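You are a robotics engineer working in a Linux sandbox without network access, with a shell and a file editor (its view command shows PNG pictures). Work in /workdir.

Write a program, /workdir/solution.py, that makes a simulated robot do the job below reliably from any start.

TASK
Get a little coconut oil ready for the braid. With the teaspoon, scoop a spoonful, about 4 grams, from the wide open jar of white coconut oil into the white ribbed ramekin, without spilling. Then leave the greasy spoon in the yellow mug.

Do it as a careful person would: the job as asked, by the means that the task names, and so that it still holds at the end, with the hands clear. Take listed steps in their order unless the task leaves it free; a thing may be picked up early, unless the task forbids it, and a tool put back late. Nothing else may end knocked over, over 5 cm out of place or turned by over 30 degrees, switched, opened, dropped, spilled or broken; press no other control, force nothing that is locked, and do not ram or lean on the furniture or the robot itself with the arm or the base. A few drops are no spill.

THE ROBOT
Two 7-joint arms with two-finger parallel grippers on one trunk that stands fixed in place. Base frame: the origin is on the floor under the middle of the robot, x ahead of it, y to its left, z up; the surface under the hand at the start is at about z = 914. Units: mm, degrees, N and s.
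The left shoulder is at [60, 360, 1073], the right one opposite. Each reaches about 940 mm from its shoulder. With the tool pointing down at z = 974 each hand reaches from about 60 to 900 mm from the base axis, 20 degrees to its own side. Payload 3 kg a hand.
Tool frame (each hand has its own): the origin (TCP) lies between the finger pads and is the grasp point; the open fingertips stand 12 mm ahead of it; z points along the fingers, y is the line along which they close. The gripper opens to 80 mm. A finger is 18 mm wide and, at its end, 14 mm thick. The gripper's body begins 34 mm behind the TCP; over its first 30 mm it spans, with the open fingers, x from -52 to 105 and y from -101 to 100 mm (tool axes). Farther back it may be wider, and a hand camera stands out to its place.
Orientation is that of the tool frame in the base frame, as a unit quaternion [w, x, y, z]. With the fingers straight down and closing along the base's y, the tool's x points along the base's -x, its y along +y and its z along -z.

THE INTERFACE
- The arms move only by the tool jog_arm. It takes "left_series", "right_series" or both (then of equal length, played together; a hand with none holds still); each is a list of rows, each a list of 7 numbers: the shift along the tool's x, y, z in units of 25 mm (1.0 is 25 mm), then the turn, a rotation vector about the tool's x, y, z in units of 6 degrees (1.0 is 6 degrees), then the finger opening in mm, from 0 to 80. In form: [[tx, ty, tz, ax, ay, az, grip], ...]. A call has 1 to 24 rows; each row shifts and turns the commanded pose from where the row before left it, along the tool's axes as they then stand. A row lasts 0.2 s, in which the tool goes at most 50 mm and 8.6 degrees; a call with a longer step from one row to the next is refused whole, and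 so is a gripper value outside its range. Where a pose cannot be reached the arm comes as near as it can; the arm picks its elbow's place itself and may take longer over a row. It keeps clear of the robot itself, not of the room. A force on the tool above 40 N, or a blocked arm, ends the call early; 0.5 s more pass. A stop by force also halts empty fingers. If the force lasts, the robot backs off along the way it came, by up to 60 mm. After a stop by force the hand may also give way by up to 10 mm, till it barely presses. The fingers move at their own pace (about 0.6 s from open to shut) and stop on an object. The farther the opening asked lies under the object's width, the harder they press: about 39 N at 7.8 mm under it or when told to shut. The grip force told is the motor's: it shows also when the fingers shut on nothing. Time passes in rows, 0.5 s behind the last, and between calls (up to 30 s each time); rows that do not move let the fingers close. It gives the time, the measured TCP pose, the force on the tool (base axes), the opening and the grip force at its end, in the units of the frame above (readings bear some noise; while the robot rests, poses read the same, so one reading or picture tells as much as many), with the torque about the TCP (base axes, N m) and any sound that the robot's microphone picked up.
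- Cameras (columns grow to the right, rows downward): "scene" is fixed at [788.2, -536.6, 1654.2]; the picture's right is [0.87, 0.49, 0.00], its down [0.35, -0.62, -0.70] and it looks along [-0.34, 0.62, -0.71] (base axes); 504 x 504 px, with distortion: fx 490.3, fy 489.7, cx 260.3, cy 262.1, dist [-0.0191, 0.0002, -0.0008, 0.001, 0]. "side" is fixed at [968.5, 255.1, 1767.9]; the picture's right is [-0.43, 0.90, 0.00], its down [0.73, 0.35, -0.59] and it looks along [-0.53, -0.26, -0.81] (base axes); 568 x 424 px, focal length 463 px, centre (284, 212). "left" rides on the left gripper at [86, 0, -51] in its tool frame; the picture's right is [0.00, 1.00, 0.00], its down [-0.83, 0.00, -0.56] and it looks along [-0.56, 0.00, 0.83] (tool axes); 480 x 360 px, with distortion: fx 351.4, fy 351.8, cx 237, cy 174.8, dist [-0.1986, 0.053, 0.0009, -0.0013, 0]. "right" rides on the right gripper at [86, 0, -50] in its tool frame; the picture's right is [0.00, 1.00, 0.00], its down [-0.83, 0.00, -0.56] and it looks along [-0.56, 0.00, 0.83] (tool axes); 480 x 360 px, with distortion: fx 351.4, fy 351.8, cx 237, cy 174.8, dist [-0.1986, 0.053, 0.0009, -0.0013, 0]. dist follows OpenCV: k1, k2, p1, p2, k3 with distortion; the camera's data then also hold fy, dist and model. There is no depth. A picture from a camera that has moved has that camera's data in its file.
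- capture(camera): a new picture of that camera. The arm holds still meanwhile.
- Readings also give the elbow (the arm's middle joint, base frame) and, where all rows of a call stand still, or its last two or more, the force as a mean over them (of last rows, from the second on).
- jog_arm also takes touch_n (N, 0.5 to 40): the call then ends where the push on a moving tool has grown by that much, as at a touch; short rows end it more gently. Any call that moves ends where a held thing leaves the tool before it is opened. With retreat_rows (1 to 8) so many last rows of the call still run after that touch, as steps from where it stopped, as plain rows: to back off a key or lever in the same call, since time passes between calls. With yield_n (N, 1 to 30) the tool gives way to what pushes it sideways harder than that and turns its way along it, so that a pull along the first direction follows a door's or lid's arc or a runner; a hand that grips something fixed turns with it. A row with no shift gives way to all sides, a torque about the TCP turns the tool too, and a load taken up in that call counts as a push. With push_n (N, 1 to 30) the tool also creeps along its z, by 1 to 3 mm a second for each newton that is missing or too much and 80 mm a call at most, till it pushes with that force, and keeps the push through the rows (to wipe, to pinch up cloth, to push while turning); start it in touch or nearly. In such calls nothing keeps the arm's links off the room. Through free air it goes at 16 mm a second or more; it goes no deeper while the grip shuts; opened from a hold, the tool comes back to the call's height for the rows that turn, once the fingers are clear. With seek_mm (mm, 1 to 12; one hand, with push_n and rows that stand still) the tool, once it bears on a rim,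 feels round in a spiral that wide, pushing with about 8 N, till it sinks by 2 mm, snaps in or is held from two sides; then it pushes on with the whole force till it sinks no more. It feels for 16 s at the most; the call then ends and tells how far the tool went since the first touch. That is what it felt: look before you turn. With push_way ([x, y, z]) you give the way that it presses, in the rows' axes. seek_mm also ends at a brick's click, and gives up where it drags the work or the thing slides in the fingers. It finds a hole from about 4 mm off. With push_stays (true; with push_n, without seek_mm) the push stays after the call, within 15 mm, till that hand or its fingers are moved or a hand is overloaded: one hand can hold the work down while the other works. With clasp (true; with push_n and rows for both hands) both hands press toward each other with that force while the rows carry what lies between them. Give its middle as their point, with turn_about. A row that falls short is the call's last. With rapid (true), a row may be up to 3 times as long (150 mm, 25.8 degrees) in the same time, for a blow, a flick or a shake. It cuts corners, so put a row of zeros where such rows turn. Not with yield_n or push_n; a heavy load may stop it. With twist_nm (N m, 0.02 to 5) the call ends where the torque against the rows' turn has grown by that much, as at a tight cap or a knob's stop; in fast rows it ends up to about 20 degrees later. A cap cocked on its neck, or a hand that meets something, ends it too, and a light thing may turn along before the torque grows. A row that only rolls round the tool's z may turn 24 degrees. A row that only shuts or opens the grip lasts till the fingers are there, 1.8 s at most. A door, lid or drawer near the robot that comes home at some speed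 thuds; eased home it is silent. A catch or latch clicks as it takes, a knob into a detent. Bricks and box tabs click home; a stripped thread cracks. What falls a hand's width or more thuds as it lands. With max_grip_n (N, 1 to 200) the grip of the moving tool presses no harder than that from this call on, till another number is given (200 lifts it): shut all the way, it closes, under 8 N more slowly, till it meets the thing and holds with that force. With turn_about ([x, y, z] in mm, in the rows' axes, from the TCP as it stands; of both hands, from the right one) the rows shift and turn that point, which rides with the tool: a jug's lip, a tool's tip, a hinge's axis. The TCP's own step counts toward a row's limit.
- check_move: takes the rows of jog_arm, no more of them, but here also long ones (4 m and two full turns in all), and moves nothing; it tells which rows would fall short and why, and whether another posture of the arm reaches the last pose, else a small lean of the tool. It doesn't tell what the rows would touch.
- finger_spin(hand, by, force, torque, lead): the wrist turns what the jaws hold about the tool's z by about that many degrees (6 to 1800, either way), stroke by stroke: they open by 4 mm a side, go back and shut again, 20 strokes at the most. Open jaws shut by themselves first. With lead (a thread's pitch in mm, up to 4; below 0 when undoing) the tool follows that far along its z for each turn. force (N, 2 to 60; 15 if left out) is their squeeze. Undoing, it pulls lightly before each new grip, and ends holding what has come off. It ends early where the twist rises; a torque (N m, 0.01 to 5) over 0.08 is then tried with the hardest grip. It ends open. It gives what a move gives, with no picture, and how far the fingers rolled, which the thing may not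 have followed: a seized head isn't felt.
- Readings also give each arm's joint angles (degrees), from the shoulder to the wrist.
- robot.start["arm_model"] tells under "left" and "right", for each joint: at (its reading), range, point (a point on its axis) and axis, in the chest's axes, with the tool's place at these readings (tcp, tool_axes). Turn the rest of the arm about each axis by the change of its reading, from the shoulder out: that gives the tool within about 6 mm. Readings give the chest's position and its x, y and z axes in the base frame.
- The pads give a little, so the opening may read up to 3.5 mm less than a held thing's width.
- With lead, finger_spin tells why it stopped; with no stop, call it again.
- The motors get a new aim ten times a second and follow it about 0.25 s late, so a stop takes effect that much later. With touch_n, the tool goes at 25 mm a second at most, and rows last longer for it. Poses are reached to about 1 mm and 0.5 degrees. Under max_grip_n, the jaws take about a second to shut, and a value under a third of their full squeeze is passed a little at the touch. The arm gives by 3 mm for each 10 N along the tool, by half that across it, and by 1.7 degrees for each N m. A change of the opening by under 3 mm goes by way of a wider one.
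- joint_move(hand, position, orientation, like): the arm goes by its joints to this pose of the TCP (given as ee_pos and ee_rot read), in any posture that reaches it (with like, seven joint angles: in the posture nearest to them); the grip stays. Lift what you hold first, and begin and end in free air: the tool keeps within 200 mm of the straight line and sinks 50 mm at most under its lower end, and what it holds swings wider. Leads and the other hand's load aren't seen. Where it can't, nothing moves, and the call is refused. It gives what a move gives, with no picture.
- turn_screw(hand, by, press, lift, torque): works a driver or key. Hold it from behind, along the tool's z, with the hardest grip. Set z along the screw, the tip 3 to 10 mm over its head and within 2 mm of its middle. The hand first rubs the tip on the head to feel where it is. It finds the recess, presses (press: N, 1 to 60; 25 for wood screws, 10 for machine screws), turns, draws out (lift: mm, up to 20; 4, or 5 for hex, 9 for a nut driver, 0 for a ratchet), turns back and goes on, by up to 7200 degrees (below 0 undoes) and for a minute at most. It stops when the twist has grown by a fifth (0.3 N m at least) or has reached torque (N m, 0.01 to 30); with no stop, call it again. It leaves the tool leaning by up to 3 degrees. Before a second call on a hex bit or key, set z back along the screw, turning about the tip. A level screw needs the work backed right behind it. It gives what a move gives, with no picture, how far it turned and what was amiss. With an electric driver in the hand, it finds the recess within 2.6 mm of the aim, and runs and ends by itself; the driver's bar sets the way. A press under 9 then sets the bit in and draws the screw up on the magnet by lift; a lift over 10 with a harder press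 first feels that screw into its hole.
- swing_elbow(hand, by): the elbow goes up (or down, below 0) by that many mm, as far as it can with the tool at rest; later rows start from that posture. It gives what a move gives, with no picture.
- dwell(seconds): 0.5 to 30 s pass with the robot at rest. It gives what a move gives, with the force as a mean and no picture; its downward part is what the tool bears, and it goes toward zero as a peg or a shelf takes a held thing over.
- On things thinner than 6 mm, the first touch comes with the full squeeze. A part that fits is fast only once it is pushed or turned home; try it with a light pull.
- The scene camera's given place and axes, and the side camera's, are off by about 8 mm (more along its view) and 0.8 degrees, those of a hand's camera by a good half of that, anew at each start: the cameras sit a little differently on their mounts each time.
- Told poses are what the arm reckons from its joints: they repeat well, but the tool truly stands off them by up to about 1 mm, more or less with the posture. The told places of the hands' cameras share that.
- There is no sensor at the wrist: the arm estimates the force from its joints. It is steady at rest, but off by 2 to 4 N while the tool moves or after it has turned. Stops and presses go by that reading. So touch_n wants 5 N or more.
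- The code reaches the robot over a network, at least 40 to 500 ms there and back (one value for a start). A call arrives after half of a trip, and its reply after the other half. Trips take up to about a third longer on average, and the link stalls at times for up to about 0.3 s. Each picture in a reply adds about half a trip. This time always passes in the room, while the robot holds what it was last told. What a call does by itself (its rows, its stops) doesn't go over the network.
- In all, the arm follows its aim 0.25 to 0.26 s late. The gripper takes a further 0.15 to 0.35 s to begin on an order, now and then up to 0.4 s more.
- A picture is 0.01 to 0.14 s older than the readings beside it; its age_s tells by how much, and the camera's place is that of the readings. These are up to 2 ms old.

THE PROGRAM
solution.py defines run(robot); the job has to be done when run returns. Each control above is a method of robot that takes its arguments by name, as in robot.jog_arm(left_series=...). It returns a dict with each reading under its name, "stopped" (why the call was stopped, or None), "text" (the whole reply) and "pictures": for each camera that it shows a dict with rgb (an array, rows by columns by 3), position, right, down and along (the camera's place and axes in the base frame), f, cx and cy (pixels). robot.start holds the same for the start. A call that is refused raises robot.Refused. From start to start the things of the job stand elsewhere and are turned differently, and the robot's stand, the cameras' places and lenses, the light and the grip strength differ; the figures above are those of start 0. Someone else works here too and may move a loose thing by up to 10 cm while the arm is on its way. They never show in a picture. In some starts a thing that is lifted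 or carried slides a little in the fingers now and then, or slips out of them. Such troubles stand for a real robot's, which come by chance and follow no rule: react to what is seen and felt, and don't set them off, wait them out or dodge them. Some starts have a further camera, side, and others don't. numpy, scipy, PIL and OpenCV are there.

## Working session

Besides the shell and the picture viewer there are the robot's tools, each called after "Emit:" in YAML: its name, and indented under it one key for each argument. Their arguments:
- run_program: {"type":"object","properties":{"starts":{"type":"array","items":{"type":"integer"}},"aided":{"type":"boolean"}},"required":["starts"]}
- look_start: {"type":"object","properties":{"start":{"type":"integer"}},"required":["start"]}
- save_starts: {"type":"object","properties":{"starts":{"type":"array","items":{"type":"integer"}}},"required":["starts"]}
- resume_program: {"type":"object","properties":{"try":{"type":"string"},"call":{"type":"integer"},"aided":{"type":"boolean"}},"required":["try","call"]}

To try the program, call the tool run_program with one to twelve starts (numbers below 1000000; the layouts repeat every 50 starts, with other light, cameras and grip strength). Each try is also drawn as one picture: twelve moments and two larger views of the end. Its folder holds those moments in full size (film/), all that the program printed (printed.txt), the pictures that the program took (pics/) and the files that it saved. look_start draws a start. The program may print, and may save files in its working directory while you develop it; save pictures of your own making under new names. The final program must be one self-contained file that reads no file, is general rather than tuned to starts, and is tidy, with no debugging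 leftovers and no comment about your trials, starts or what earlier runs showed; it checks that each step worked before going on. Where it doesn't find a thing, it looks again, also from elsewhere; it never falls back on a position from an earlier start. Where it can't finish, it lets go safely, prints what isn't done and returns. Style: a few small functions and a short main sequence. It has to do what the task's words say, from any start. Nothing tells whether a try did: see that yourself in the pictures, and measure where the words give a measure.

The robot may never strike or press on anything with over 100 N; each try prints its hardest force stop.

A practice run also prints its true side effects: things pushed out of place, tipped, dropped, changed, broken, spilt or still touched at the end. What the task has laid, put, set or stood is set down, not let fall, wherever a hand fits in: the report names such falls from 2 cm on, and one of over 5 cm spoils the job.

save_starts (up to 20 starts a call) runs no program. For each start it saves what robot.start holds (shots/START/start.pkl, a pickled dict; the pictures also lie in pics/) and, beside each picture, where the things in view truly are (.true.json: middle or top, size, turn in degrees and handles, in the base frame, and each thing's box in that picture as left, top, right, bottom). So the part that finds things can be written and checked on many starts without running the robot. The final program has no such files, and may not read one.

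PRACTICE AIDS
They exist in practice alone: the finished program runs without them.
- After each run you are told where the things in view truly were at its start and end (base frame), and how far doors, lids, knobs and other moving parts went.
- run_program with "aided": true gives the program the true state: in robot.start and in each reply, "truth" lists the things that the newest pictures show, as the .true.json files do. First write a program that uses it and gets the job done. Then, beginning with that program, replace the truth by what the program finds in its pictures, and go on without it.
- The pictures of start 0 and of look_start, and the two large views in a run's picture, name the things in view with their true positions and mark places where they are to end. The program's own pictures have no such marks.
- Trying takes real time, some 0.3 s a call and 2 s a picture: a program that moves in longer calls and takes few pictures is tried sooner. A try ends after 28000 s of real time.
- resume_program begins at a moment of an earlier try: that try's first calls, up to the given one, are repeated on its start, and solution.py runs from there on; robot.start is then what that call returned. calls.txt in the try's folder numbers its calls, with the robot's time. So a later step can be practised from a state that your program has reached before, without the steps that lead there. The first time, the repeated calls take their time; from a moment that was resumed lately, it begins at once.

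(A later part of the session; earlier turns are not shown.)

View /workdir/tmp/m.png

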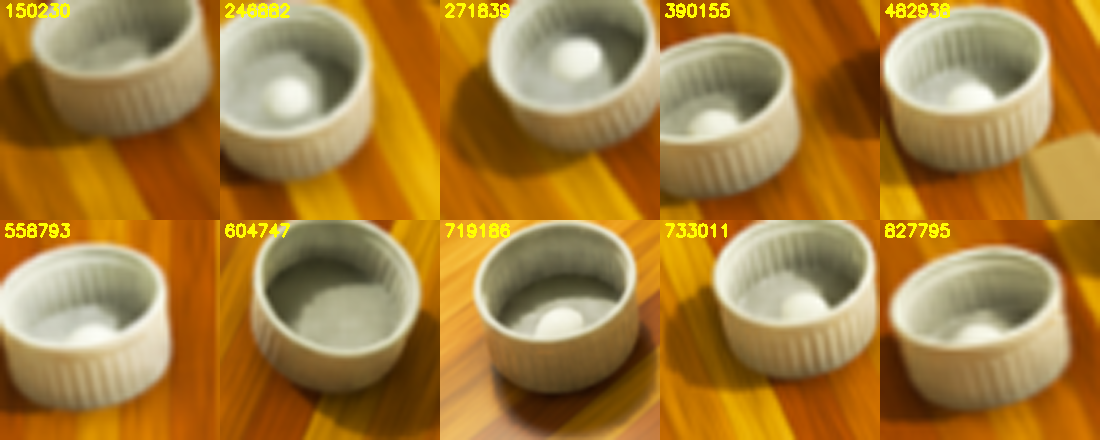

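```bash
cd /workdir; ls; cat src/f_main.py; cat src/c_arm.py
```

```text
__pycache__
dev
pics
runs
shots
solution.py
src
start0
tmp
# ---------------------------------------------------------------- the job

# The path of the spoon's tip in each vessel: ahead of its middle, above the counter, spoon's pitch.
SCOOP = [(-3, 96, 52), (-3, 58, 56), (9, 29, 56), (22, 24, 55), (33, 29, 48), (33, 45, 35), (31, 60, 24),
         (28, 76, 15), (22, 98, 15)]
WIPE = [(24, 66, 20), (27, 20, 40), (27, 5.5, 40), (22, 4.5, 68), (-15, 4, 70), (-15, 26, 70), (-3, 30, 70),
        (-3, 58, 70)]
STEEP_WIPE = [WIPE[-1], (25, 30, 68), *WIPE[3:]]
STOW = [(5, 120, 65), (26, 11, 62)]
WORK_HOLD, TURNING_HOLD = Hold(along=-12, depth=8, lean=35), Hold(along=-45, depth=4, lean=35)


def scoop(cook):
    """Dip until the spoon carries a spoonful, and give its grams. A brisker stroke brings up more."""
    pace, load, unseen = 5.1, 0, 0
    for attempt in range(8):
        cook.carry_to(JAR)
        if not load:
            cook.require_hold(slide=9, tilt=15, level=True)
        cook.greasy, load = True, 0
        if cook.stroke(JAR, SCOOP, pace):
            cook.arm.robot.dwell(seconds=4)  # what drips falls back into the jar
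            load = cook.weigh_load()
            unseen += not load  # a load that stays unseen will show in the ramekin
            if abs(load - SPOONFUL) < 0.5 + 0.1 * attempt or unseen > 1:
                return load
            if load:
                pace = np.clip(pace + 0.5 * (SPOONFUL - load), 3.5, 6.5)
    raise Trouble("the spoon does not bring up a spoonful")


def wipe(cook):
    """Wipe the spoon on the ramekin's floor, more firmly each time; True if its lump was seen to come off there."""
    loaded = False
    for press in (0, 1.5, 3):
        cook.locate(RAMEKIN)
        loaded |= cook.weigh_load() > 0
        for path in (WIPE, STEEP_WIPE):  # a lump left hanging at the tip would creep under a levelled spoon
            if not cook.stroke(RAMEKIN, np.subtract(path, (0, press, 0)), 2.2):
                break
            if cook.weigh_load() < 0.6 * SPOONFUL:
                return loaded
    return False


def serve_oil(cook):
    cook.take_spoon()
    if cook.greasy and cook.sees_dollop():
        return
    for _ in range(3):
        load = scoop(cook)
        print(f"The spoon carries about {load:.1f} g of oil.")
        if wipe(cook) or cook.sees_dollop():
            return
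        if not load:  # under a coat of oil, the spoon's back may have passed for its face
            cook.spoon.pose[:] += FACE_DOWN
            cook.lay_down(cook.arm)
            cook.take_spoon()
    raise Trouble("no oil arrives in the ramekin")


def lower_into_mug(cook):
    for _ in range(3):
        cook.carry_to(MUG)
        cook.require_hold(slide=20, tilt=20, level=False)
        short = 0.6 * (cook.arm.hold.along - WORK_HOLD.along)  # keeps the hand off the rim if the spoon has slid
        if cook.stroke(MUG, np.add(STOW, (0, short, 0)), 12):
            cook.arm.release()
            return
    raise Trouble("the spoon does not go into the mug")


def stow_spoon(cook):
    if cook.spoon.vessel is not MUG:
        cook.take_spoon()
        lower_into_mug(cook)
        if not cook.sees_spoon_in(MUG):
            raise SpoonLost


def let_go(cook):
    """Put the spoon away, if it is still in hand, in the tidiest way that works."""
    for way in (lambda: lower_into_mug(cook), lambda: cook.lay_down(cook.arm), cook.arm.set_down):
        if cook.arm.hold:
            with suppress(Trouble, SpoonLost, cook.arm.robot.Refused):
                way()


def run(robot):
    cook = Cook(robot)
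    to_do = {serve_oil: "a spoonful of oil in the ramekin", stow_spoon: "the spoon in the mug"}
    try:
        cook.survey()
        for step in list(to_do):
            cook.persist(step)
            print(f"Done: {to_do.pop(step)}.")
    except (Trouble, robot.Refused) as trouble:
        print(f"Not done: {' and '.join(to_do.values())} ({trouble}).")
        let_go(cook)
    cook.arm.park()
# ---------------------------------------------------------------- moving

class Arm:
    def __init__(self, robot, side, room):
        self.robot, self.side, self.room = robot, side, room
        self.sign = 1 if side == "left" else -1
        self.state = robot.start
        self.shoulder = np.add(self.state["chest position"], self.state["arm_model"][side]["point"][0])
        self.opening, self.hold = 80.0, None
        self.mount = camera_mount(self.state["pictures"][side], self.tool, self.read("width"))

    def read(self, name):
        return np.array(self.state[f"{self.side}_{name}"], float)

    @property
    def rotation(self):
        return Rotation.from_quat(np.roll(self.read("ee_rot"), -1))

    @property
    def tool(self):
        return Frame(self.read("ee_pos"), self.rotation.as_matrix())

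    @property
    def spoon_on_edge(self):
        return self.read("width") < HANDLE_ON_EDGE

    def unwound(self, pose, twist):
        """The pose's heading, counted so that turning toward it keeps the last joint in its range."""
        x, y = self.shoulder[:2] - pose[:2]
        heading = np.degrees(np.arctan2(y, x)) % 360 + self.sign * (twist - 45)
        return heading + wrap(pose[3] - heading)

    @property
    def pose(self):
        angles = Rotation.from_matrix(self.tool.axes * [1, -1, -1]).as_euler("ZXY", degrees=True)
        pose = np.r_[self.read("ee_pos"), angles[[0, 2, 1]]]
        pose[3] = self.unwound(pose, self.read("joint angles")[6] + 45)
        return pose

    def posture(self, poses):
        """How the arm would stand for each of the poses, with its elbow up."""
        poses = np.atleast_2d(poses)
        x, y, z = np.moveaxis(axes(poses), -1, 0)
        flange, elbow = poses[:, :3] - 207 * z, self.shoulder
        for _ in range(3):
            offset = unit(np.cross(z, np.cross(elbow - flange, z)))
            wrist = flange + 88 * offset
            span = np.linalg.norm(wrist - self.shoulder, axis=1, keepdims=True)
            out = (wrist - self.shoulder) / span
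            ahead = np.minimum((UPPER_ARM ** 2 - FOREARM ** 2 + span ** 2) / (2 * span), UPPER_ARM)
            up = np.sqrt(UPPER_ARM ** 2 - ahead ** 2) * unit([0, 0, 1] - out * out[:, 2:])
            elbow = self.shoulder + ahead * out + up
        hand = np.c_[np.vstack(place(poses, HAND_BALLS[:, :3])), np.tile(HAND_BALLS[:, 3], len(poses))]
        twist = np.degrees(np.arctan2(np.sum(offset * y, 1), np.sum(offset * x, 1)))
        bend = np.degrees(np.arccos(np.sum(unit(wrist - elbow) * z, 1)))
        return Posture(hand, elbow, wrist, wrap(self.sign * twist + 45), bend, span[:, 0])

    def tips(self, pose, with_spoon=True):
        """Balls that cover the fingers and the spoon in them."""
        balls = finger_balls(pose, max(self.opening, self.read("width")))
        return np.vstack([balls, spoon_balls(self.hold.spoon(pose))]) if self.hold and with_spoon else balls

    def view(self, hide_spoon=True):
        picture = self.robot.capture(camera=self.side)["pictures"][self.side]
        return View(picture, self.tool, self.mount, self.tips(self.pose, hide_spoon))

    def route(self, goal):
        """The lowest clear way to the goal, bent toward the shoulder where it would overstretch the arm."""
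        start = self.pose
        span = max(690, *self.posture([start, goal]).span)
        margin = np.clip(self.gap([start, goal]), 4, 12)
        for floor in np.arange(min(start[2], goal[2]), 1360, 20):
            up, over = (raised(pose, max(floor - pose[2], 0)) for pose in (start, goal))
            across = np.array(in_steps([up, over], 32, 7.9))
            excess = np.maximum(self.posture(across).span - span, 0)
            across[:, :2] += 1.1 * excess[:, None] * unit(self.shoulder[:2] - across[:, :2])
            if self.gap(across) >= margin:
                break
        return [up] * int(up[2] > start[2]) + list(across) + [goal] * int(over[2] > goal[2])

    def gap(self, poses):
        posture = self.posture(poses)
        forearm = forearm_balls(posture.elbow, posture.wrist)
        return self.room.gap(np.vstack([posture.hand, forearm, *map(self.tips, poses)]))

    def rows(self, way):
        point, rotation, rows = self.read("ee_pos"), self.rotation, []
        for pose in way:
            aim = Rotation.from_matrix(axes(pose))
            shift = rotation.inv().apply(pose[:3] - point) / 25
            turn = (rotation.inv() * aim).as_rotvec(degrees=True) / 6
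            rows.append(np.r_[shift, turn, self.opening].tolist())
            point, rotation = pose[:3], aim
        return rows

    def reaches(self, poses):
        route = self.route(poses[0])
        rows = self.rows([*route[:-1:len(route) // 12 + 1], *poses])
        return f"{self.side} hand would fall short" not in self.robot.check_move(**{f"{self.side}_series": rows})

    def effort(self, poses):
        """How near the poses bring the arm to things and to its limits; infinite if too near."""
        posture = self.posture(poses)
        hand, forearm = self.room.gap(posture.hand), self.room.gap(forearm_balls(posture.elbow, posture.wrist))
        span, twist, bend = posture.span.max(), np.abs(posture.twist).max(), posture.bend.min()
        if min(hand, forearm) < 2 or span > 722 or twist > 155 or bend < 30:
            return np.inf
        return np.maximum([20 - hand, 70 - forearm, span - 670, twist - 120, 55 - bend], 0) @ [6, 2, 2, 2, 2]

    def least_effort(self, options):
        return min((cost + self.effort(poses) for cost, poses, _ in options), default=np.inf)

    def choose(self, options):
        """The easiest of the (cost, poses, label) options that the arm can do, as (poses, label)."""
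        ranked, heading = [], self.pose[3]
        for cost, poses, label in options:
            poses = np.array(poses, float)
            poses[:, 3] += self.unwound(poses[0], self.posture(poses[0]).twist[0]) - poses[0, 3]
            ranked.append((cost + self.effort(poses) + 0.3 * abs(poses[0, 3] - heading), poses, label))
        for cost, poses, label in sorted(ranked, key=lambda option: option[0])[:16]:
            if np.isfinite(cost) and self.reaches(poses):
                return poses, label
        return None, None

    def keep_elbow_up(self):
        """The elbow drifts aside as the hand moves; raise it before a far-reaching forearm meets the microwave."""
        upright, elbow = self.posture(self.pose), self.read("elbow")
        drifted = elbow[0] > 210 and elbow[1] < upright.elbow[0, 1] - 20
        if drifted and self.room.gap(forearm_balls(elbow, upright.wrist)) < 90:
            self.state = self.robot.swing_elbow(hand=self.side, by=100)

    def play(self, rows, **limits):
        """Run the rows; False if the arm was stopped."""
        for part in np.array_split(rows, (len(rows) + 23) // 24):
            self.keep_elbow_up()
            self.state = self.robot.jog_arm(**{f"{self.side}_series": part.tolist()}, **limits)
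            if self.hold and (self.read("width") < 1.5 or "left the tool" in (self.state["stopped"] or "")):
                raise SpoonLost
            if self.state["stopped"]:
                return False
        return True

    def follow(self, poses, step=35, turn=8, **limits):
        """Go through the poses; True if the last one was reached."""
        free = self.play(self.rows(in_steps([self.pose, *poses], step, turn)), **limits)
        return free and np.linalg.norm(self.pose[:3] - poses[-1][:3]) < 5

    def travel(self, goal):
        return self.follow(self.route(goal), step=16 if self.hold else 35)

    def park(self):
        self.travel(np.array([330.0, 400 * self.sign, 1300, 180, 0, 0]))

    def approach(self, options):
        """Go to the start of the easiest option, if need be by way of an easy posture: (poses, label)."""
        options = list(options)
        for _ in range(2):
            poses, label = self.choose(options)
            if poses is not None and self.travel(poses[0]):
                return poses, label
            self.travel(np.array([540.0, 120 * self.sign, 1080, 180, -10, 0]))
        raise Trouble(f"the {self.side} arm cannot reach its work")

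    def look(self, options):
        self.approach(options)
        return self.view()

    def set_fingers(self, opening, **limits):
        self.opening = float(opening)
        self.play([[0, 0, 0, 0, 0, 0, self.opening]], **limits)

    def feel_down_to(self, pose):
        self.follow([pose], step=4, touch_n=6)

    def set_down(self):
        """Lower the spoon until it touches whatever is below, and leave it there."""
        self.hold = None
        self.feel_down_to(raised(self.pose, COUNTER + 20 - self.pose[2]))
        self.release()

    def release(self):
        """Open the fingers a little and draw them off what they held."""
        self.hold = None
        self.set_fingers(15)
        back = np.r_[place(self.pose, [0, 0, -25]), self.pose[3:]]
        self.follow([back, raised(back, 50)], step=15)
        self.opening = 80.0


class Room:
    """Where the things stand."""

    def __init__(self):
        self.centres = {}
        self.microwave = -250.0  # until its front is seen, the hands keep off the whole right end

    def free_spots(self, spots, distance, but=None):
        """Those of the spots that keep the distance from the middle of each vessel but the named one."""
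        for vessel, centre in self.centres.items():
            if vessel is not but:
                spots = spots[np.linalg.norm(spots - centre, axis=1) > distance]
        return spots

    def ways_out(self, spoon):
        """The shifts that take a lying spoon to open counter, short ones that pass everything first."""
        balls = spoon_balls(raised(spoon, 30))

        def cost(shift):
            swept = np.vstack(np.linspace(balls, balls + np.pad(shift, (0, 2)), 16)[1:])
            return np.linalg.norm(shift) - 30 * min(self.gap(swept, tight=True), 4)

        goals = self.free_spots(grid(range(420, 781, 40), np.arange(self.microwave + 130, 400, 40)), 170)
        return sorted((shift for shift in goals - spoon[:2] if np.linalg.norm(shift) > 50), key=cost)

    def gap(self, balls, tight=False):
        """The least room between the balls and the vessels, the microwave or the counter."""
        x, y, z, radius = balls.T
        beside = [(np.maximum(y - self.microwave, 410 - x), MICROWAVE_TOP)]
        for vessel, at in self.centres.items():
            beside.append((np.hypot(x - at[0], y - at[1]) - (vessel.ring + 2 if tight else vessel.bulk), vessel.top))
        gaps = [np.hypot(np.maximum(side, 0), np.maximum(z - top, 0)) for side, top in beside]
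        return (np.min([*gaps, z - COUNTER + 8], axis=0) - radius).min()
```

```bash
cd /workdir; cat src/e_job.py; cat dev/build.sh
```

```text
# ---------------------------------------------------------------- handling the spoon

class Cook:
    """Both arms, of which one works at a time, and what they know of the things."""

    def __init__(self, robot):
        self.room = Room()
        self.arms = [Arm(robot, side, self.room) for side in ("left", "right")]
        self.arm = self.spoon = None
        self.jolted = self.greasy = False

    def use(self, arm):
        if arm is not self.arm:
            self.arms[arm.sign > 0].park()
        self.arm = arm
        return arm

    def survey(self):
        """Find all the things, looking again from elsewhere until each one is clearly seen."""
        counter, views = grid(range(340, 880, 4), range(-440, 580, 4)), []
        orders = (JAR, RAMEKIN, MUG), (RAMEKIN, JAR, MUG)  # either white vessel may pass for the other
        for aside in (0, -90, 90):
            views += self.overlook(self.arms[0], 280 + aside) + self.overlook(self.arms[1], -150 - aside)
            fits = [fit_vessels(views, order, counter[counter[:, 1] < 250]) for order in orders]
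            self.room.centres, matches = max(fits, key=lambda fit: np.prod(fit[1]))
            self.room.microwave = microwave_front(views) + 6
            self.spoon = fit_spoon(views, self.room.free_spots(counter, 50))
            if min(matches) > 0.35 and self.spoon.match > 0.43:
                return
        raise Trouble("the spoon, the jar, the ramekin and the mug are not all to be seen")

    def overlook(self, arm, y):
        """Three views of a stretch of the counter, which also serve to align the arm's camera."""
        aims = (500, 180 + 45 * arm.sign, 10), (720, 180, 25), (620, 180 - 45 * arm.sign, 20)
        views = [self.use(arm).look(gazes([x, y, COUNTER], 460, (heading - 10, heading + 10), (slant, slant + 10)))
                 for x, heading, slant in aims]
        arm.mount = aligned_mount(arm.mount, views, grid(range(500, 780, 6), range(y - 140, y + 160, 6), [COUNTER]))
        for view in views:
            view.set_mount(arm.mount)
        return views

    def locate(self, vessel):
        """Look at the vessel, if need be past the spoon and from farther off, until it is where it was last seen."""
        for distance, aside in 2 * ((160, 0), (200, 65), (200, -65), (320, 110)):
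            known = self.room.centres[vessel]
            view = self.arm.look(gazes([*known, vessel.top], distance, aside=aside))
            centre, match = fit_vessel([view], vessel, self.room.free_spots(around(known, 130, 3), 70, vessel))
            if match > 0.42:
                self.room.centres[vessel] = centre
                if np.linalg.norm(centre - known) < 15:
                    return view
        raise Trouble(f"the {vessel.name} is not to be seen")

    def find_spoon(self):
        """Look for the spoon round the hand from several sides, then in the vessels, and at last everywhere."""
        near, self.jolted = self.arm.pose[:2], True
        vessels = sorted(self.room.centres, key=lambda vessel: np.linalg.norm(self.room.centres[vessel] - near))
        if not any(self.sees_spoon_near(near, heading) for heading in (180, 260, 100)):
            if not any(map(self.sees_spoon_in, vessels)):
                self.survey()

    def sees_spoon_near(self, near, heading):
        """Whether a look from afar, and then one from close by, shows the spoon on the counter."""
        with suppress(Trouble):
            for distance, reach, spread in ((360, 260, 45), (220, 90, 180)):
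                options = gazes([*near, COUNTER], distance, range(heading - spread, heading + spread, 15), (10, 25, 40))
                view = self.easiest({arm: options for arm in self.arms}).look(options)
                self.spoon = fit_spoon([view], self.room.free_spots(around(near, reach, 3), 50))
                near = self.spoon.pose[:2]
            turned = refit_spoon(view, self.spoon.pose + FACE_DOWN)
            if turned.match > self.spoon.match + 0.07:
                self.spoon = turned
            return self.spoon.match > 0.6 and self.room.gap(spoon_balls(self.spoon.pose), tight=True) > -10
        return False

    def sees_spoon_in(self, vessel):
        view, centre = self.locate(vessel), self.room.centres[vessel]
        self.spoon = fit_propped(view, vessel, centre)
        outlined = self.spoon.match > (0.42 if vessel.hollow else 0.3)
        return outlined or vessel is MUG and mug_holds_something(view, centre)

    def easiest(self, options):
        """Turn to the arm that has the easiest option."""
        return self.use(min(self.arms, key=lambda arm: arm.least_effort(options[arm]) + 20 * (arm is not self.arm)))

    def strokes(self, hold, vessel, path):
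        """The ways to lead the spoon's tip along a path in a vessel; banked or steeper ones reach farther."""
        ahead, height, pitch = np.transpose(path)
        for heading, bank, steeper in product(np.arange(0.0, 360, 10), range(-24, 25, 8), (0, 10, 20)):
            tips = np.c_[self.room.centres[vessel] + np.outer(ahead, direction(heading)[:2]), COUNTER + height]
            spoons = pose_with(TIP, tips, heading, np.maximum(pitch, pitch.min() + steeper), bank)
            yield 10 * abs(bank) + 7 * steeper, hold.hand(spoons), (heading, bank, steeper)

    def worker(self):
        """The arm that does the work at the three vessels most easily."""
        def effort(arm):
            return 100 * arm.sign + sum(min(1000, arm.least_effort(self.strokes(WORK_HOLD, vessel, path)))
                                        for vessel, path in ((JAR, SCOOP), (RAMEKIN, WIPE), (MUG, STOW)))
        return min(self.arms, key=effort)

    def grasps(self, worker):
        """The ways to take hold of the spoon where it is."""
        spoon, options = self.spoon, []
        askew = self.jolted and not spoon.vessel and not face_down(spoon.pose)
        for along, lean, turn in product((-12, -30, -45, -58), (35, 18, 0), (0, 180)):
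            height = place(spoon.pose, spoon_line(along))[2] - COUNTER
            room_below = (height - 1 - 9 * np.sin(np.radians(lean))) / np.cos(np.radians(lean))
            hold = Hold(along, max(4, 12 - room_below), lean, turn)
            hand = hold.hand(spoon.pose)
            if self.room.gap(finger_balls(hand, 24), tight=True) > -3:
                cost = 0 if worker and self.is_wanted(hold) else 200 - 3 * along
                options.append((cost + 550 * askew, [raised(hand, 100), hand], hold))
                if askew:
                    options.append((cost, [raised(hand, 100), hand, self.on_handle_end(hold)], hold))
        return options

    def is_wanted(self, hold):
        """Whether this is the hold for the work or, if the spoon lies face down, for turning it over."""
        wanted = TURNING_HOLD if face_down(self.spoon.pose) else WORK_HOLD
        return not self.spoon.vessel and hold._replace(depth=wanted.depth) == wanted

    def grasp(self, arm, options):
        """Close the fingers on the spoon, checking on the way down that it is still there."""
        arm.opening = 60.0
        (_, hand, *press), hold = arm.approach(options)
        self.spoon.pose[3] = hand[3] - hold.turn
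        self.check_spoon()
        arm.opening = 24.0
        arm.follow([raised(hold.hand(self.spoon.pose), 20)], step=25)
        self.check_spoon()
        if press:
            self.press_level(hold)
        arm.feel_down_to(hold.hand(self.spoon.pose))
        arm.hold = hold
        arm.set_fingers(0, max_grip_n=200)
        if arm.spoon_on_edge and not self.spoon.vessel:
            raise SpoonLost
        arm.follow([raised(arm.pose, 20)])

    def check_spoon(self):
        if not self.spoon.vessel:
            self.spoon = refit_spoon(self.arm.view(), self.spoon.pose)
            if self.spoon.match < 0.5:
                raise SpoonLost

    def on_handle_end(self, hold):
        return pose_with([-9, 0, 12], place(self.spoon.pose, spoon_line(-62)), *hold.hand(self.spoon.pose)[3:])

    def press_level(self, hold):
        """Press on the end of the handle, for a spoon that lies askew would roll over between the pads."""
        arm, end = self.arm, self.on_handle_end(hold)
        arm.set_fingers(0)
        arm.follow([raised(end, 28), raised(end, 8)], step=15)
        arm.feel_down_to(raised(end, -2))
        arm.opening, self.jolted = 24.0, False
        arm.follow([raised(end, 28), raised(hold.hand(self.spoon.pose), 20)])
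        self.check_spoon()

    def drags(self):
        """The ways to slide the lying spoon to open counter under the shut fingers."""
        shifts = self.room.ways_out(self.spoon.pose)[:5]
        for shift, along, heading, pitch in product(shifts, (-62, -25, 12, 48), range(0, 360, 20), (0, -20, -40)):
            hand = pose_with([9 * np.sign(pitch), 0, 12], place(self.spoon.pose, spoon_line(along)), heading, pitch)
            way = np.linspace(hand, hand + np.pad(shift, (0, 4)), 5)
            fingers = np.vstack([finger_balls(raised(pose, 20), 0) for pose in way])
            if self.room.gap(fingers, tight=True) > 0:
                cost = np.linalg.norm(shift) - 2 * pitch - 10 * min(self.room.gap(fingers), 10) + 150 * (along > 25)
                yield cost, [raised(hand, 110), *way], None

    def drag_clear(self):
        """Slide the spoon out from where the hand has no room to grip it; False if that cannot be done."""
        options = list(self.drags())
        with suppress(Trouble):
            arm = self.easiest({arm: options for arm in self.arms})
            (_, start, *_, end), _ = arm.approach(options)
            arm.set_fingers(0)
            arm.feel_down_to(raised(start, -2))
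            arm.follow([end], step=8, push_n=5, push_way=(-arm.tool.axes[2]).tolist())
            arm.follow([raised(end, 110)])
            arm.opening = 80.0
            return True
        return False

    def free_places(self, worker):
        """Poses for the spoon on the open counter, with a cost that is low if the worker can take it well there."""
        for x, y, heading in product((540, 600), range(-40, 281, 40), range(0, 360, 30)):
            spoon = np.array([x, y, COUNTER, heading, 0, 0])
            if self.room.gap(spoon_balls(raised(spoon, 45))) > 35:
                way = sum(np.linalg.norm(spoon[:2] - end[:2]) for end in (self.arm.pose, self.room.centres[JAR]))
                yield min(worker.effort([WORK_HOLD.hand(spoon)]), 300) + 0.1 * way, spoon

    def lay_down(self, worker):
        arm, options = self.arm, []
        for cost, spoon in self.free_places(worker):
            spoon += FACE_DOWN * face_down(self.spoon.pose)
            options.append((cost, [raised(arm.hold.hand(spoon), 20), arm.hold.hand(spoon)], spoon))
        poses, spoon = arm.approach(options)
        arm.feel_down_to(poses[1])
        arm.release()
        self.spoon = self.spoon._replace(pose=spoon)

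    def turn_over(self):
        """Stand the spoon on its tip past upright, then lower the handle, which pivots in a light grip."""
        arm, options = self.arm, []
        rise, pitch = np.transpose([(6, 68), (-9, 68), (-9, 55), (-9, 40), (-7, 20), (-1, 4)])
        for cost, spoon in self.free_places(arm):
            spoons = pose_with(TIP, place(spoon, TIP) + np.outer(rise, [0, 0, 1]), spoon[3], pitch)
            options.append((cost, arm.hold._replace(turn=180, lean=-2 * pitch).hand(spoons), None))
        poses, _ = arm.approach(options)
        arm.follow(poses[1:], step=6, turn=4, max_grip_n=5)
        arm.release()

    def take_spoon(self):
        """Get the spoon into the working hand, by way of the counter if it lies awkwardly."""
        worker = self.worker()
        for _ in range(10):
            if self.arm.hold:
                return
            options = {arm: self.grasps(arm is worker) for arm in self.arms}
            hemmed_in = min(arm.least_effort(options[arm]) for arm in self.arms) > 500
            if hemmed_in and not self.spoon.vessel and self.drag_clear():
                self.find_spoon()
                continue
            arm = self.easiest(options)
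            self.grasp(arm, options[arm])
            if self.spoon.vessel:
                arm.follow([raised(arm.pose, 80)], step=2)  # slowly, so that no oil comes along
                self.lay_down(worker)
                self.find_spoon()
            elif arm is not worker or not self.is_wanted(arm.hold):
                self.lay_down(worker)
            elif face_down(self.spoon.pose):
                self.turn_over()
                self.find_spoon()
        raise Trouble("the spoon cannot be taken up")

    def persist(self, step):
        """Do the step, and begin it anew whenever the spoon gets away."""
        for attempt in range(15):
            try:
                if attempt:
                    self.find_spoon()
                return step(self)
            except SpoonLost:
                self.arm.release()
        raise Trouble("the spoon keeps getting away")

    def check_hold(self):
        """See how the spoon sits in the fingers by now, and give that view."""
        arm = self.arm
        view = arm.view(hide_spoon=False)
        hold, match = fit_hold(view, arm.pose, arm.hold)
        if match > 0.45 and not arm.spoon_on_edge:
            arm.hold = hold
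        return view

    def require_hold(self, slide, tilt, level):
        """Lay the spoon down, to be taken up anew, if it has slid or tilted too far or is not level as asked."""
        arm, hold = self.arm, self.arm.hold
        shifted = hold.along - WORK_HOLD.along > slide or abs(hold.lean - WORK_HOLD.lean) > tilt
        if shifted or level and arm.spoon_on_edge:
            arm.hold = hold._replace(lean=min(hold.lean, WORK_HOLD.lean))  # the counter pushes a drooping bowl up
            self.lay_down(arm)
            raise SpoonLost

    def carry_to(self, vessel):
        self.locate(vessel)
        self.check_hold()

    def weigh_load(self):
        """The grams of oil on the spoon, by the size of the lump."""
        if self.arm.spoon_on_edge:
            return 0
        view = self.check_hold()
        spoon = self.arm.hold.spoon(self.arm.pose)
        return SPOONFUL * (fit_oval(view, np.r_[place(spoon, [58, 0, -7]), spoon[3:]], 23) / LUMP_RADIUS) ** 1.2

    def sees_dollop(self):
        """Whether a spoonful shows in the ramekin, as seen past either side of the spoon."""
        self.locate(RAMEKIN)
        floor = np.r_[self.room.centres[RAMEKIN], COUNTER + 8, 0, 0, 0]
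        views = (self.arm.look(gazes(floor[:3], 200, slants=(slant, 20), aside=aside))
                 for slant, aside in product((5, 12), (-60, 60)))
        return any(0.9 < fit_oval(view, floor, 32) / LUMP_RADIUS < 1.3 for view in views)

    def stroke(self, vessel, path, pace):
        """Lead the spoon's tip along the path, by pace in each row; where that fails, back out and give False."""
        arm = self.arm
        poses, _ = arm.approach(self.strokes(arm.hold, vessel, path))
        ahead, rise, tilt = np.abs(np.diff(path, axis=0)).T
        way = np.r_[0, np.cumsum(np.maximum(np.hypot(ahead, rise), 0.7 * tilt))]
        marks = np.arange(pace, way[-1] + pace, pace)
        done = arm.follow(np.transpose([np.interp(marks, way, column) for column in poses.T]))
        if not done:
            arm.follow([raised(arm.pose, 70)], step=5)
        return done


#!/bin/bash
cd /workdir; if [ "$1" = final ]; then cat src/*.py > solution.py; else cat src/*.py dev/peek.py dev/dbg1.py > solution.py; fi
```

```bash
cd /workdir; tail -80 runs/081_start604747/log.txt | cut -c1-220; cat runs/081_start604747/printed.txt | tail
```

```text
> press_level (-12, 4, 0, 0) call 39
    40 l 92.6 1 [703, 214, 947] [166, 0] w 0.0 F [-2, 1, 0] e 328 q [5, 27, 9, 100, -6, 53, 2]
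    41 l 94.5 5 [739, 206, 936] [168, 0] w 0.0 F [0, 1, 1] e 322 q [6, 34, 8, 90, -5, 56, 4]
    42 l 96.2 3 [739, 206, 930] [168, 0] w 0.0 F [-1, -2, 1] e 322 q [6, 34, 8, 90, -5, 56, 4]
STOP 42 stopped in row 3 (left hand): the force on the tool changed by as much as was asked; the commanded pose now li
    43 l 97.8 3 [698, 215, 948] [168, 0] w 24.0 F [0, 0, -4] e 329 q [5, 26, 8, 102, -4, 53, 4]
 refit 0.83 [690.0, 219.5, 914.0, 165.2, 0.0, 0.0] None
    45 l 100.5 6 [702, 217, 928] [165, 0] w 24.0 F [0, -2, 3] e 329 q [5, 28, 9, 101, -5, 51, 1]
    46 l 102.0 1 [702, 217, 928] [165, 0] w 6.0 F [0, -2, 3] e 329 q [5, 28, 9, 101, -5, 51, 1]
    47 l 103.0 1 [702, 217, 946] [165, 0] w 6.0 F [-2, 1, 0] e 330 q [5, 26, 9, 101, -5, 53, 1]
> lay_down right call 47
 chose left [540.0, 160.0, 914.0, 150.0, 0.0, 0.0] effort 4.54
    49 l 106.6 10 [550, 154, 947] [150, 0] w 6.0 F [1, 0, 1] e 322 q [8, 7, 15, 130, -3, 43, -5]
    50 l 108.5 5 [551, 154, 928] [150, 0] w 6.0 F [0, 0, 1] e 321 q [8, 9, 15, 130, -4, 41, -4]
    51 l 110.2 1 [551, 154, 928] [150, 0] w 15.0 F [-1, 0, 0] e 321 q [8, 9, 15, 130, -4, 41, -4]
    52 l 112.3 6 [550, 154, 1003] [150, 0] w 15.0 F [0, 2, -1] e 326 q [8, 2, 15, 127, -1, 51, -7]
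    53 l 116.0 14 [329, 400, 1299] [180, 0] w 79.5 F [0, -2, 0] e 349 q [-4, -48, -2, 126, -2, 101, -6]
> grasp right [24] call 53
 chose right (-12, 7.86, 35, 0) effort 29.64
    55 r 121.5 21 [556, 152, 1031] [150, -35] w 60.0 F [3, 2, 4] e -240 q [15, 47, 36, 65, 8, 84, 73]
 refit 0.82 [541.5, 158.5, 914.0, 150.2, 0.0, 0.0] None
    57 r 124.5 4 [555, 150, 950] [151, -35] w 24.0 F [2, 2, 4] e -240 q [15, 51, 35, 71, 7, 76, 69]
 refit 0.76 [540.4, 159.5, 914.0, 151.4, 0.0, 0.0] None
    swing 59 126.9 [289.0, -194.0, 1236.1] [554.5, 150.6, 950.1] None time_s: 126.9 left_ee_pos: [330.0, 400.5, 1299.0] left_ee_rot: [0.003, 0.002, 1.0, 0.0] le
    60 r 129.0 6 [555, 152, 930] [151, -35] w 24.0 F [-1, 1, 0] e -191 q [35, 47, 5, 70, 29, 79, 58]
    61 r 130.4 1 [555, 152, 930] [151, -35] w 6.0 F [-2, 0, 0] e -190 q [35, 48, 5, 69, 29, 80, 58]
    62 r 131.5 1 [555, 152, 949] [151, -35] w 6.0 F [0, 1, 0] e -193 q [34, 46, 5, 69, 29, 81, 58]
> scoop call 62
> locate jar call 62
    64 r 136.4 18 [653, -68, 1069] [150, -29] w 6.0 F [0, 2, -3] e -276 q [20, 34, -2, 69, 22, 96, 48]
 vessel jar [622.0, -47.5] match 0.76 err [622.0, -47.5]
> check_hold call 65
 hold (-11.81, 7.86, 35.88) match 0.72 mid [639.4, -60.1, 1058.1] [150.1, 7.0, 0.1] None
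 chose right (150.0, 0, 0) effort 0.0
    68 r 142.1 6 [666, -72, 1082] [150, 16] w 6.0 F [0, 2, -2] e -271 q [36, 16, -9, 98, -13, 58, 64]
    69 r 146.3 17 [641, -58, 1012] [150, 17] w 6.0 F [-2, 2, 0] e -262 q [38, 18, -8, 106, -16, 49, 70]
    70 r 150.4 16 [673, -78, 1041] [150, -21] w 6.0 F [-2, 1, -2] e -275 q [21, 34, -1, 74, 16, 87, 47]
> check_hold call 71
 hold (-11.59, 7.86, 36.62) match 0.65 mid [661.7, -70.9, 1028.3] [150.0, 15.9, 0.2] None
 lump 8.95 ([-0.8, -0.6, 9.4, 8.6], 0.69)
> locate jar call 72
    74 r 159.1 4 [654, -66, 1068] [150, -29] w 6.0 F [1, 1, -1] e -280 q [19, 34, 1, 69, 21, 96, 48]
 vessel jar [623.2, -48.0] match 0.77 err [623.2, -48.0]
> check_hold call 75
 hold (-12.0, 7.86, 35.62) match 0.71 mid [640.5, -58.2, 1057.2] [150.0, 6.6, -0.3] None
 chose right (150.0, 0, 0) effort 0.0
    78 r 164.6 6 [668, -73, 1082] [150, 16] w 6.0 F [-2, 2, -1] e -273 q [34, 17, -6, 97, -14, 58, 65]
    79 r 168.4 15 [643, -59, 1012] [150, 19] w 6.0 F [-1, 2, -1] e -260 q [40, 18, -10, 107, -19, 47, 72]
    80 r 172.3 15 [676, -79, 1041] [150, -20] w 6.0 F [1, 3, -3] e -273 q [21, 34, -2, 73, 16, 87, 47]
> check_hold call 81
 hold (-12.23, 7.86, 36.94) match 0.65 mid [664.2, -72.1, 1027.7] [150.3, 16.5, 0.2] None
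 lump 11.89 ([-1.7, -0.9, 12.5, 11.3], 0.66)
> wipe call 82
> locate ramekin call 82
    84 r 183.2 17 [684, -55, 1036] [-97, -26] w 6.0 F [-4, -2, -6] e -226 q [27, 42, 8, 62, -25, 94, -47]
    85 r 187.4 16 [803, -61, 1034] [-30, -29] w 6.0 F [-4, -1, -10] e -261 q [17, 42, 14, 68, -39, 59, -106]
 vessel ramekin [839.0, -81.7] match 0.97 err [839.0, -81.7]
> check_hold call 86
 hold (-11.78, 7.86, 35.06) match 0.65 mid [816.1, -68.8, 1023.3] [329.9, 6.0, -0.0] None
 lump 10.96 ([-0.3, -1.0, 11.6, 10.4], 0.69)
 chose right None effort False
    88 r 195.3 19 [683, -45, 1057] [-105, -19] w 6.0 F [-5, -1, -7] e -232 q [26, 41, 9, 59, -18, 95, -41]
    89 r 200.0 19 [540, -120, 1080] [-180, -10] w 6.0 F [-1, -1, -5] e -319 q [21, 3, 4, 112, 4, 74, 24]
 chose right None effort False
    90 r 202.1 1 [540, -120, 1081] [-180, -10] w 6.0 F [-1, -1, -5] e -319 q [21, 3, 4, 112, 4, 74, 24]
> let_go call 90
> locate mug call 90
    92 r 208.2 24 [724, -184, 1083] [-90, -29] w 6.0 F [-3, -2, -9] e -276 q [18, 33, 6, 71, -30, 89, -62]
 vessel mug [727.0, -222.8] match 0.78 err [727.0, -222.8]
> check_hold call 93
 hold (-11.33, 7.86, 36.31) match 0.61 mid [723.8, -198.7, 1072.2] [269.8, 7.3, 0.2] None
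 chose right (240.0, 0, 0) effort 81.47
    96 r 213.6 9 [741, -201, 1115] [-120, 29] w 6.0 F [-6, -1, -5] e -352 q [-5, 16, 15, 98, 23, 50, -63]
    97 r 216.4 10 [731, -217, 1005] [-119, 25] w 6.0 F [-5, -2, -5] e -353 q [-4, 21, 15, 106, 23, 39, -68]
    swing 98 217.6 [250.1, -353.0, 1339.2] [730.6, -216.8, 1004.8] None time_s: 217.6 left_ee_pos: [329.9, 400.5, 1299.0] left_ee_rot: [0.003, 0.002, 1.0, 0.0] le
    99 r 219.0 1 [731, -217, 1005] [-119, 25] w 15.0 F [-5, -2, -4] e -353 q [-4, 21, 15, 106, 23, 39, -68]
    swing 100 220.2 [250.1, -353.0, 1339.2] [730.6, -216.8, 1004.8] None time_s: 220.2 left_ee_pos: [329.9, 400.5, 1299.0] left_ee_rot: [0.003, 0.002, 1.0, 0.0] le
    101 r 222.3 6 [725, -226, 1078] [-119, 25] w 15.0 F [-6, -1, -5] e -355 q [-5, 15, 14, 103, 22, 48, -65]
    102 r 226.7 17 [330, -399, 1300] [180, 0] w 80.0 F [-3, 0, -2] e -298 q [-18, -47, 5, 125, 4, 102, -14]
END 226.7 None
The spoon carries about 4.3 g of oil.
Not done: a spoonful of oil in the ramekin and the spoon in the mug (the right arm cannot reach its work).
```

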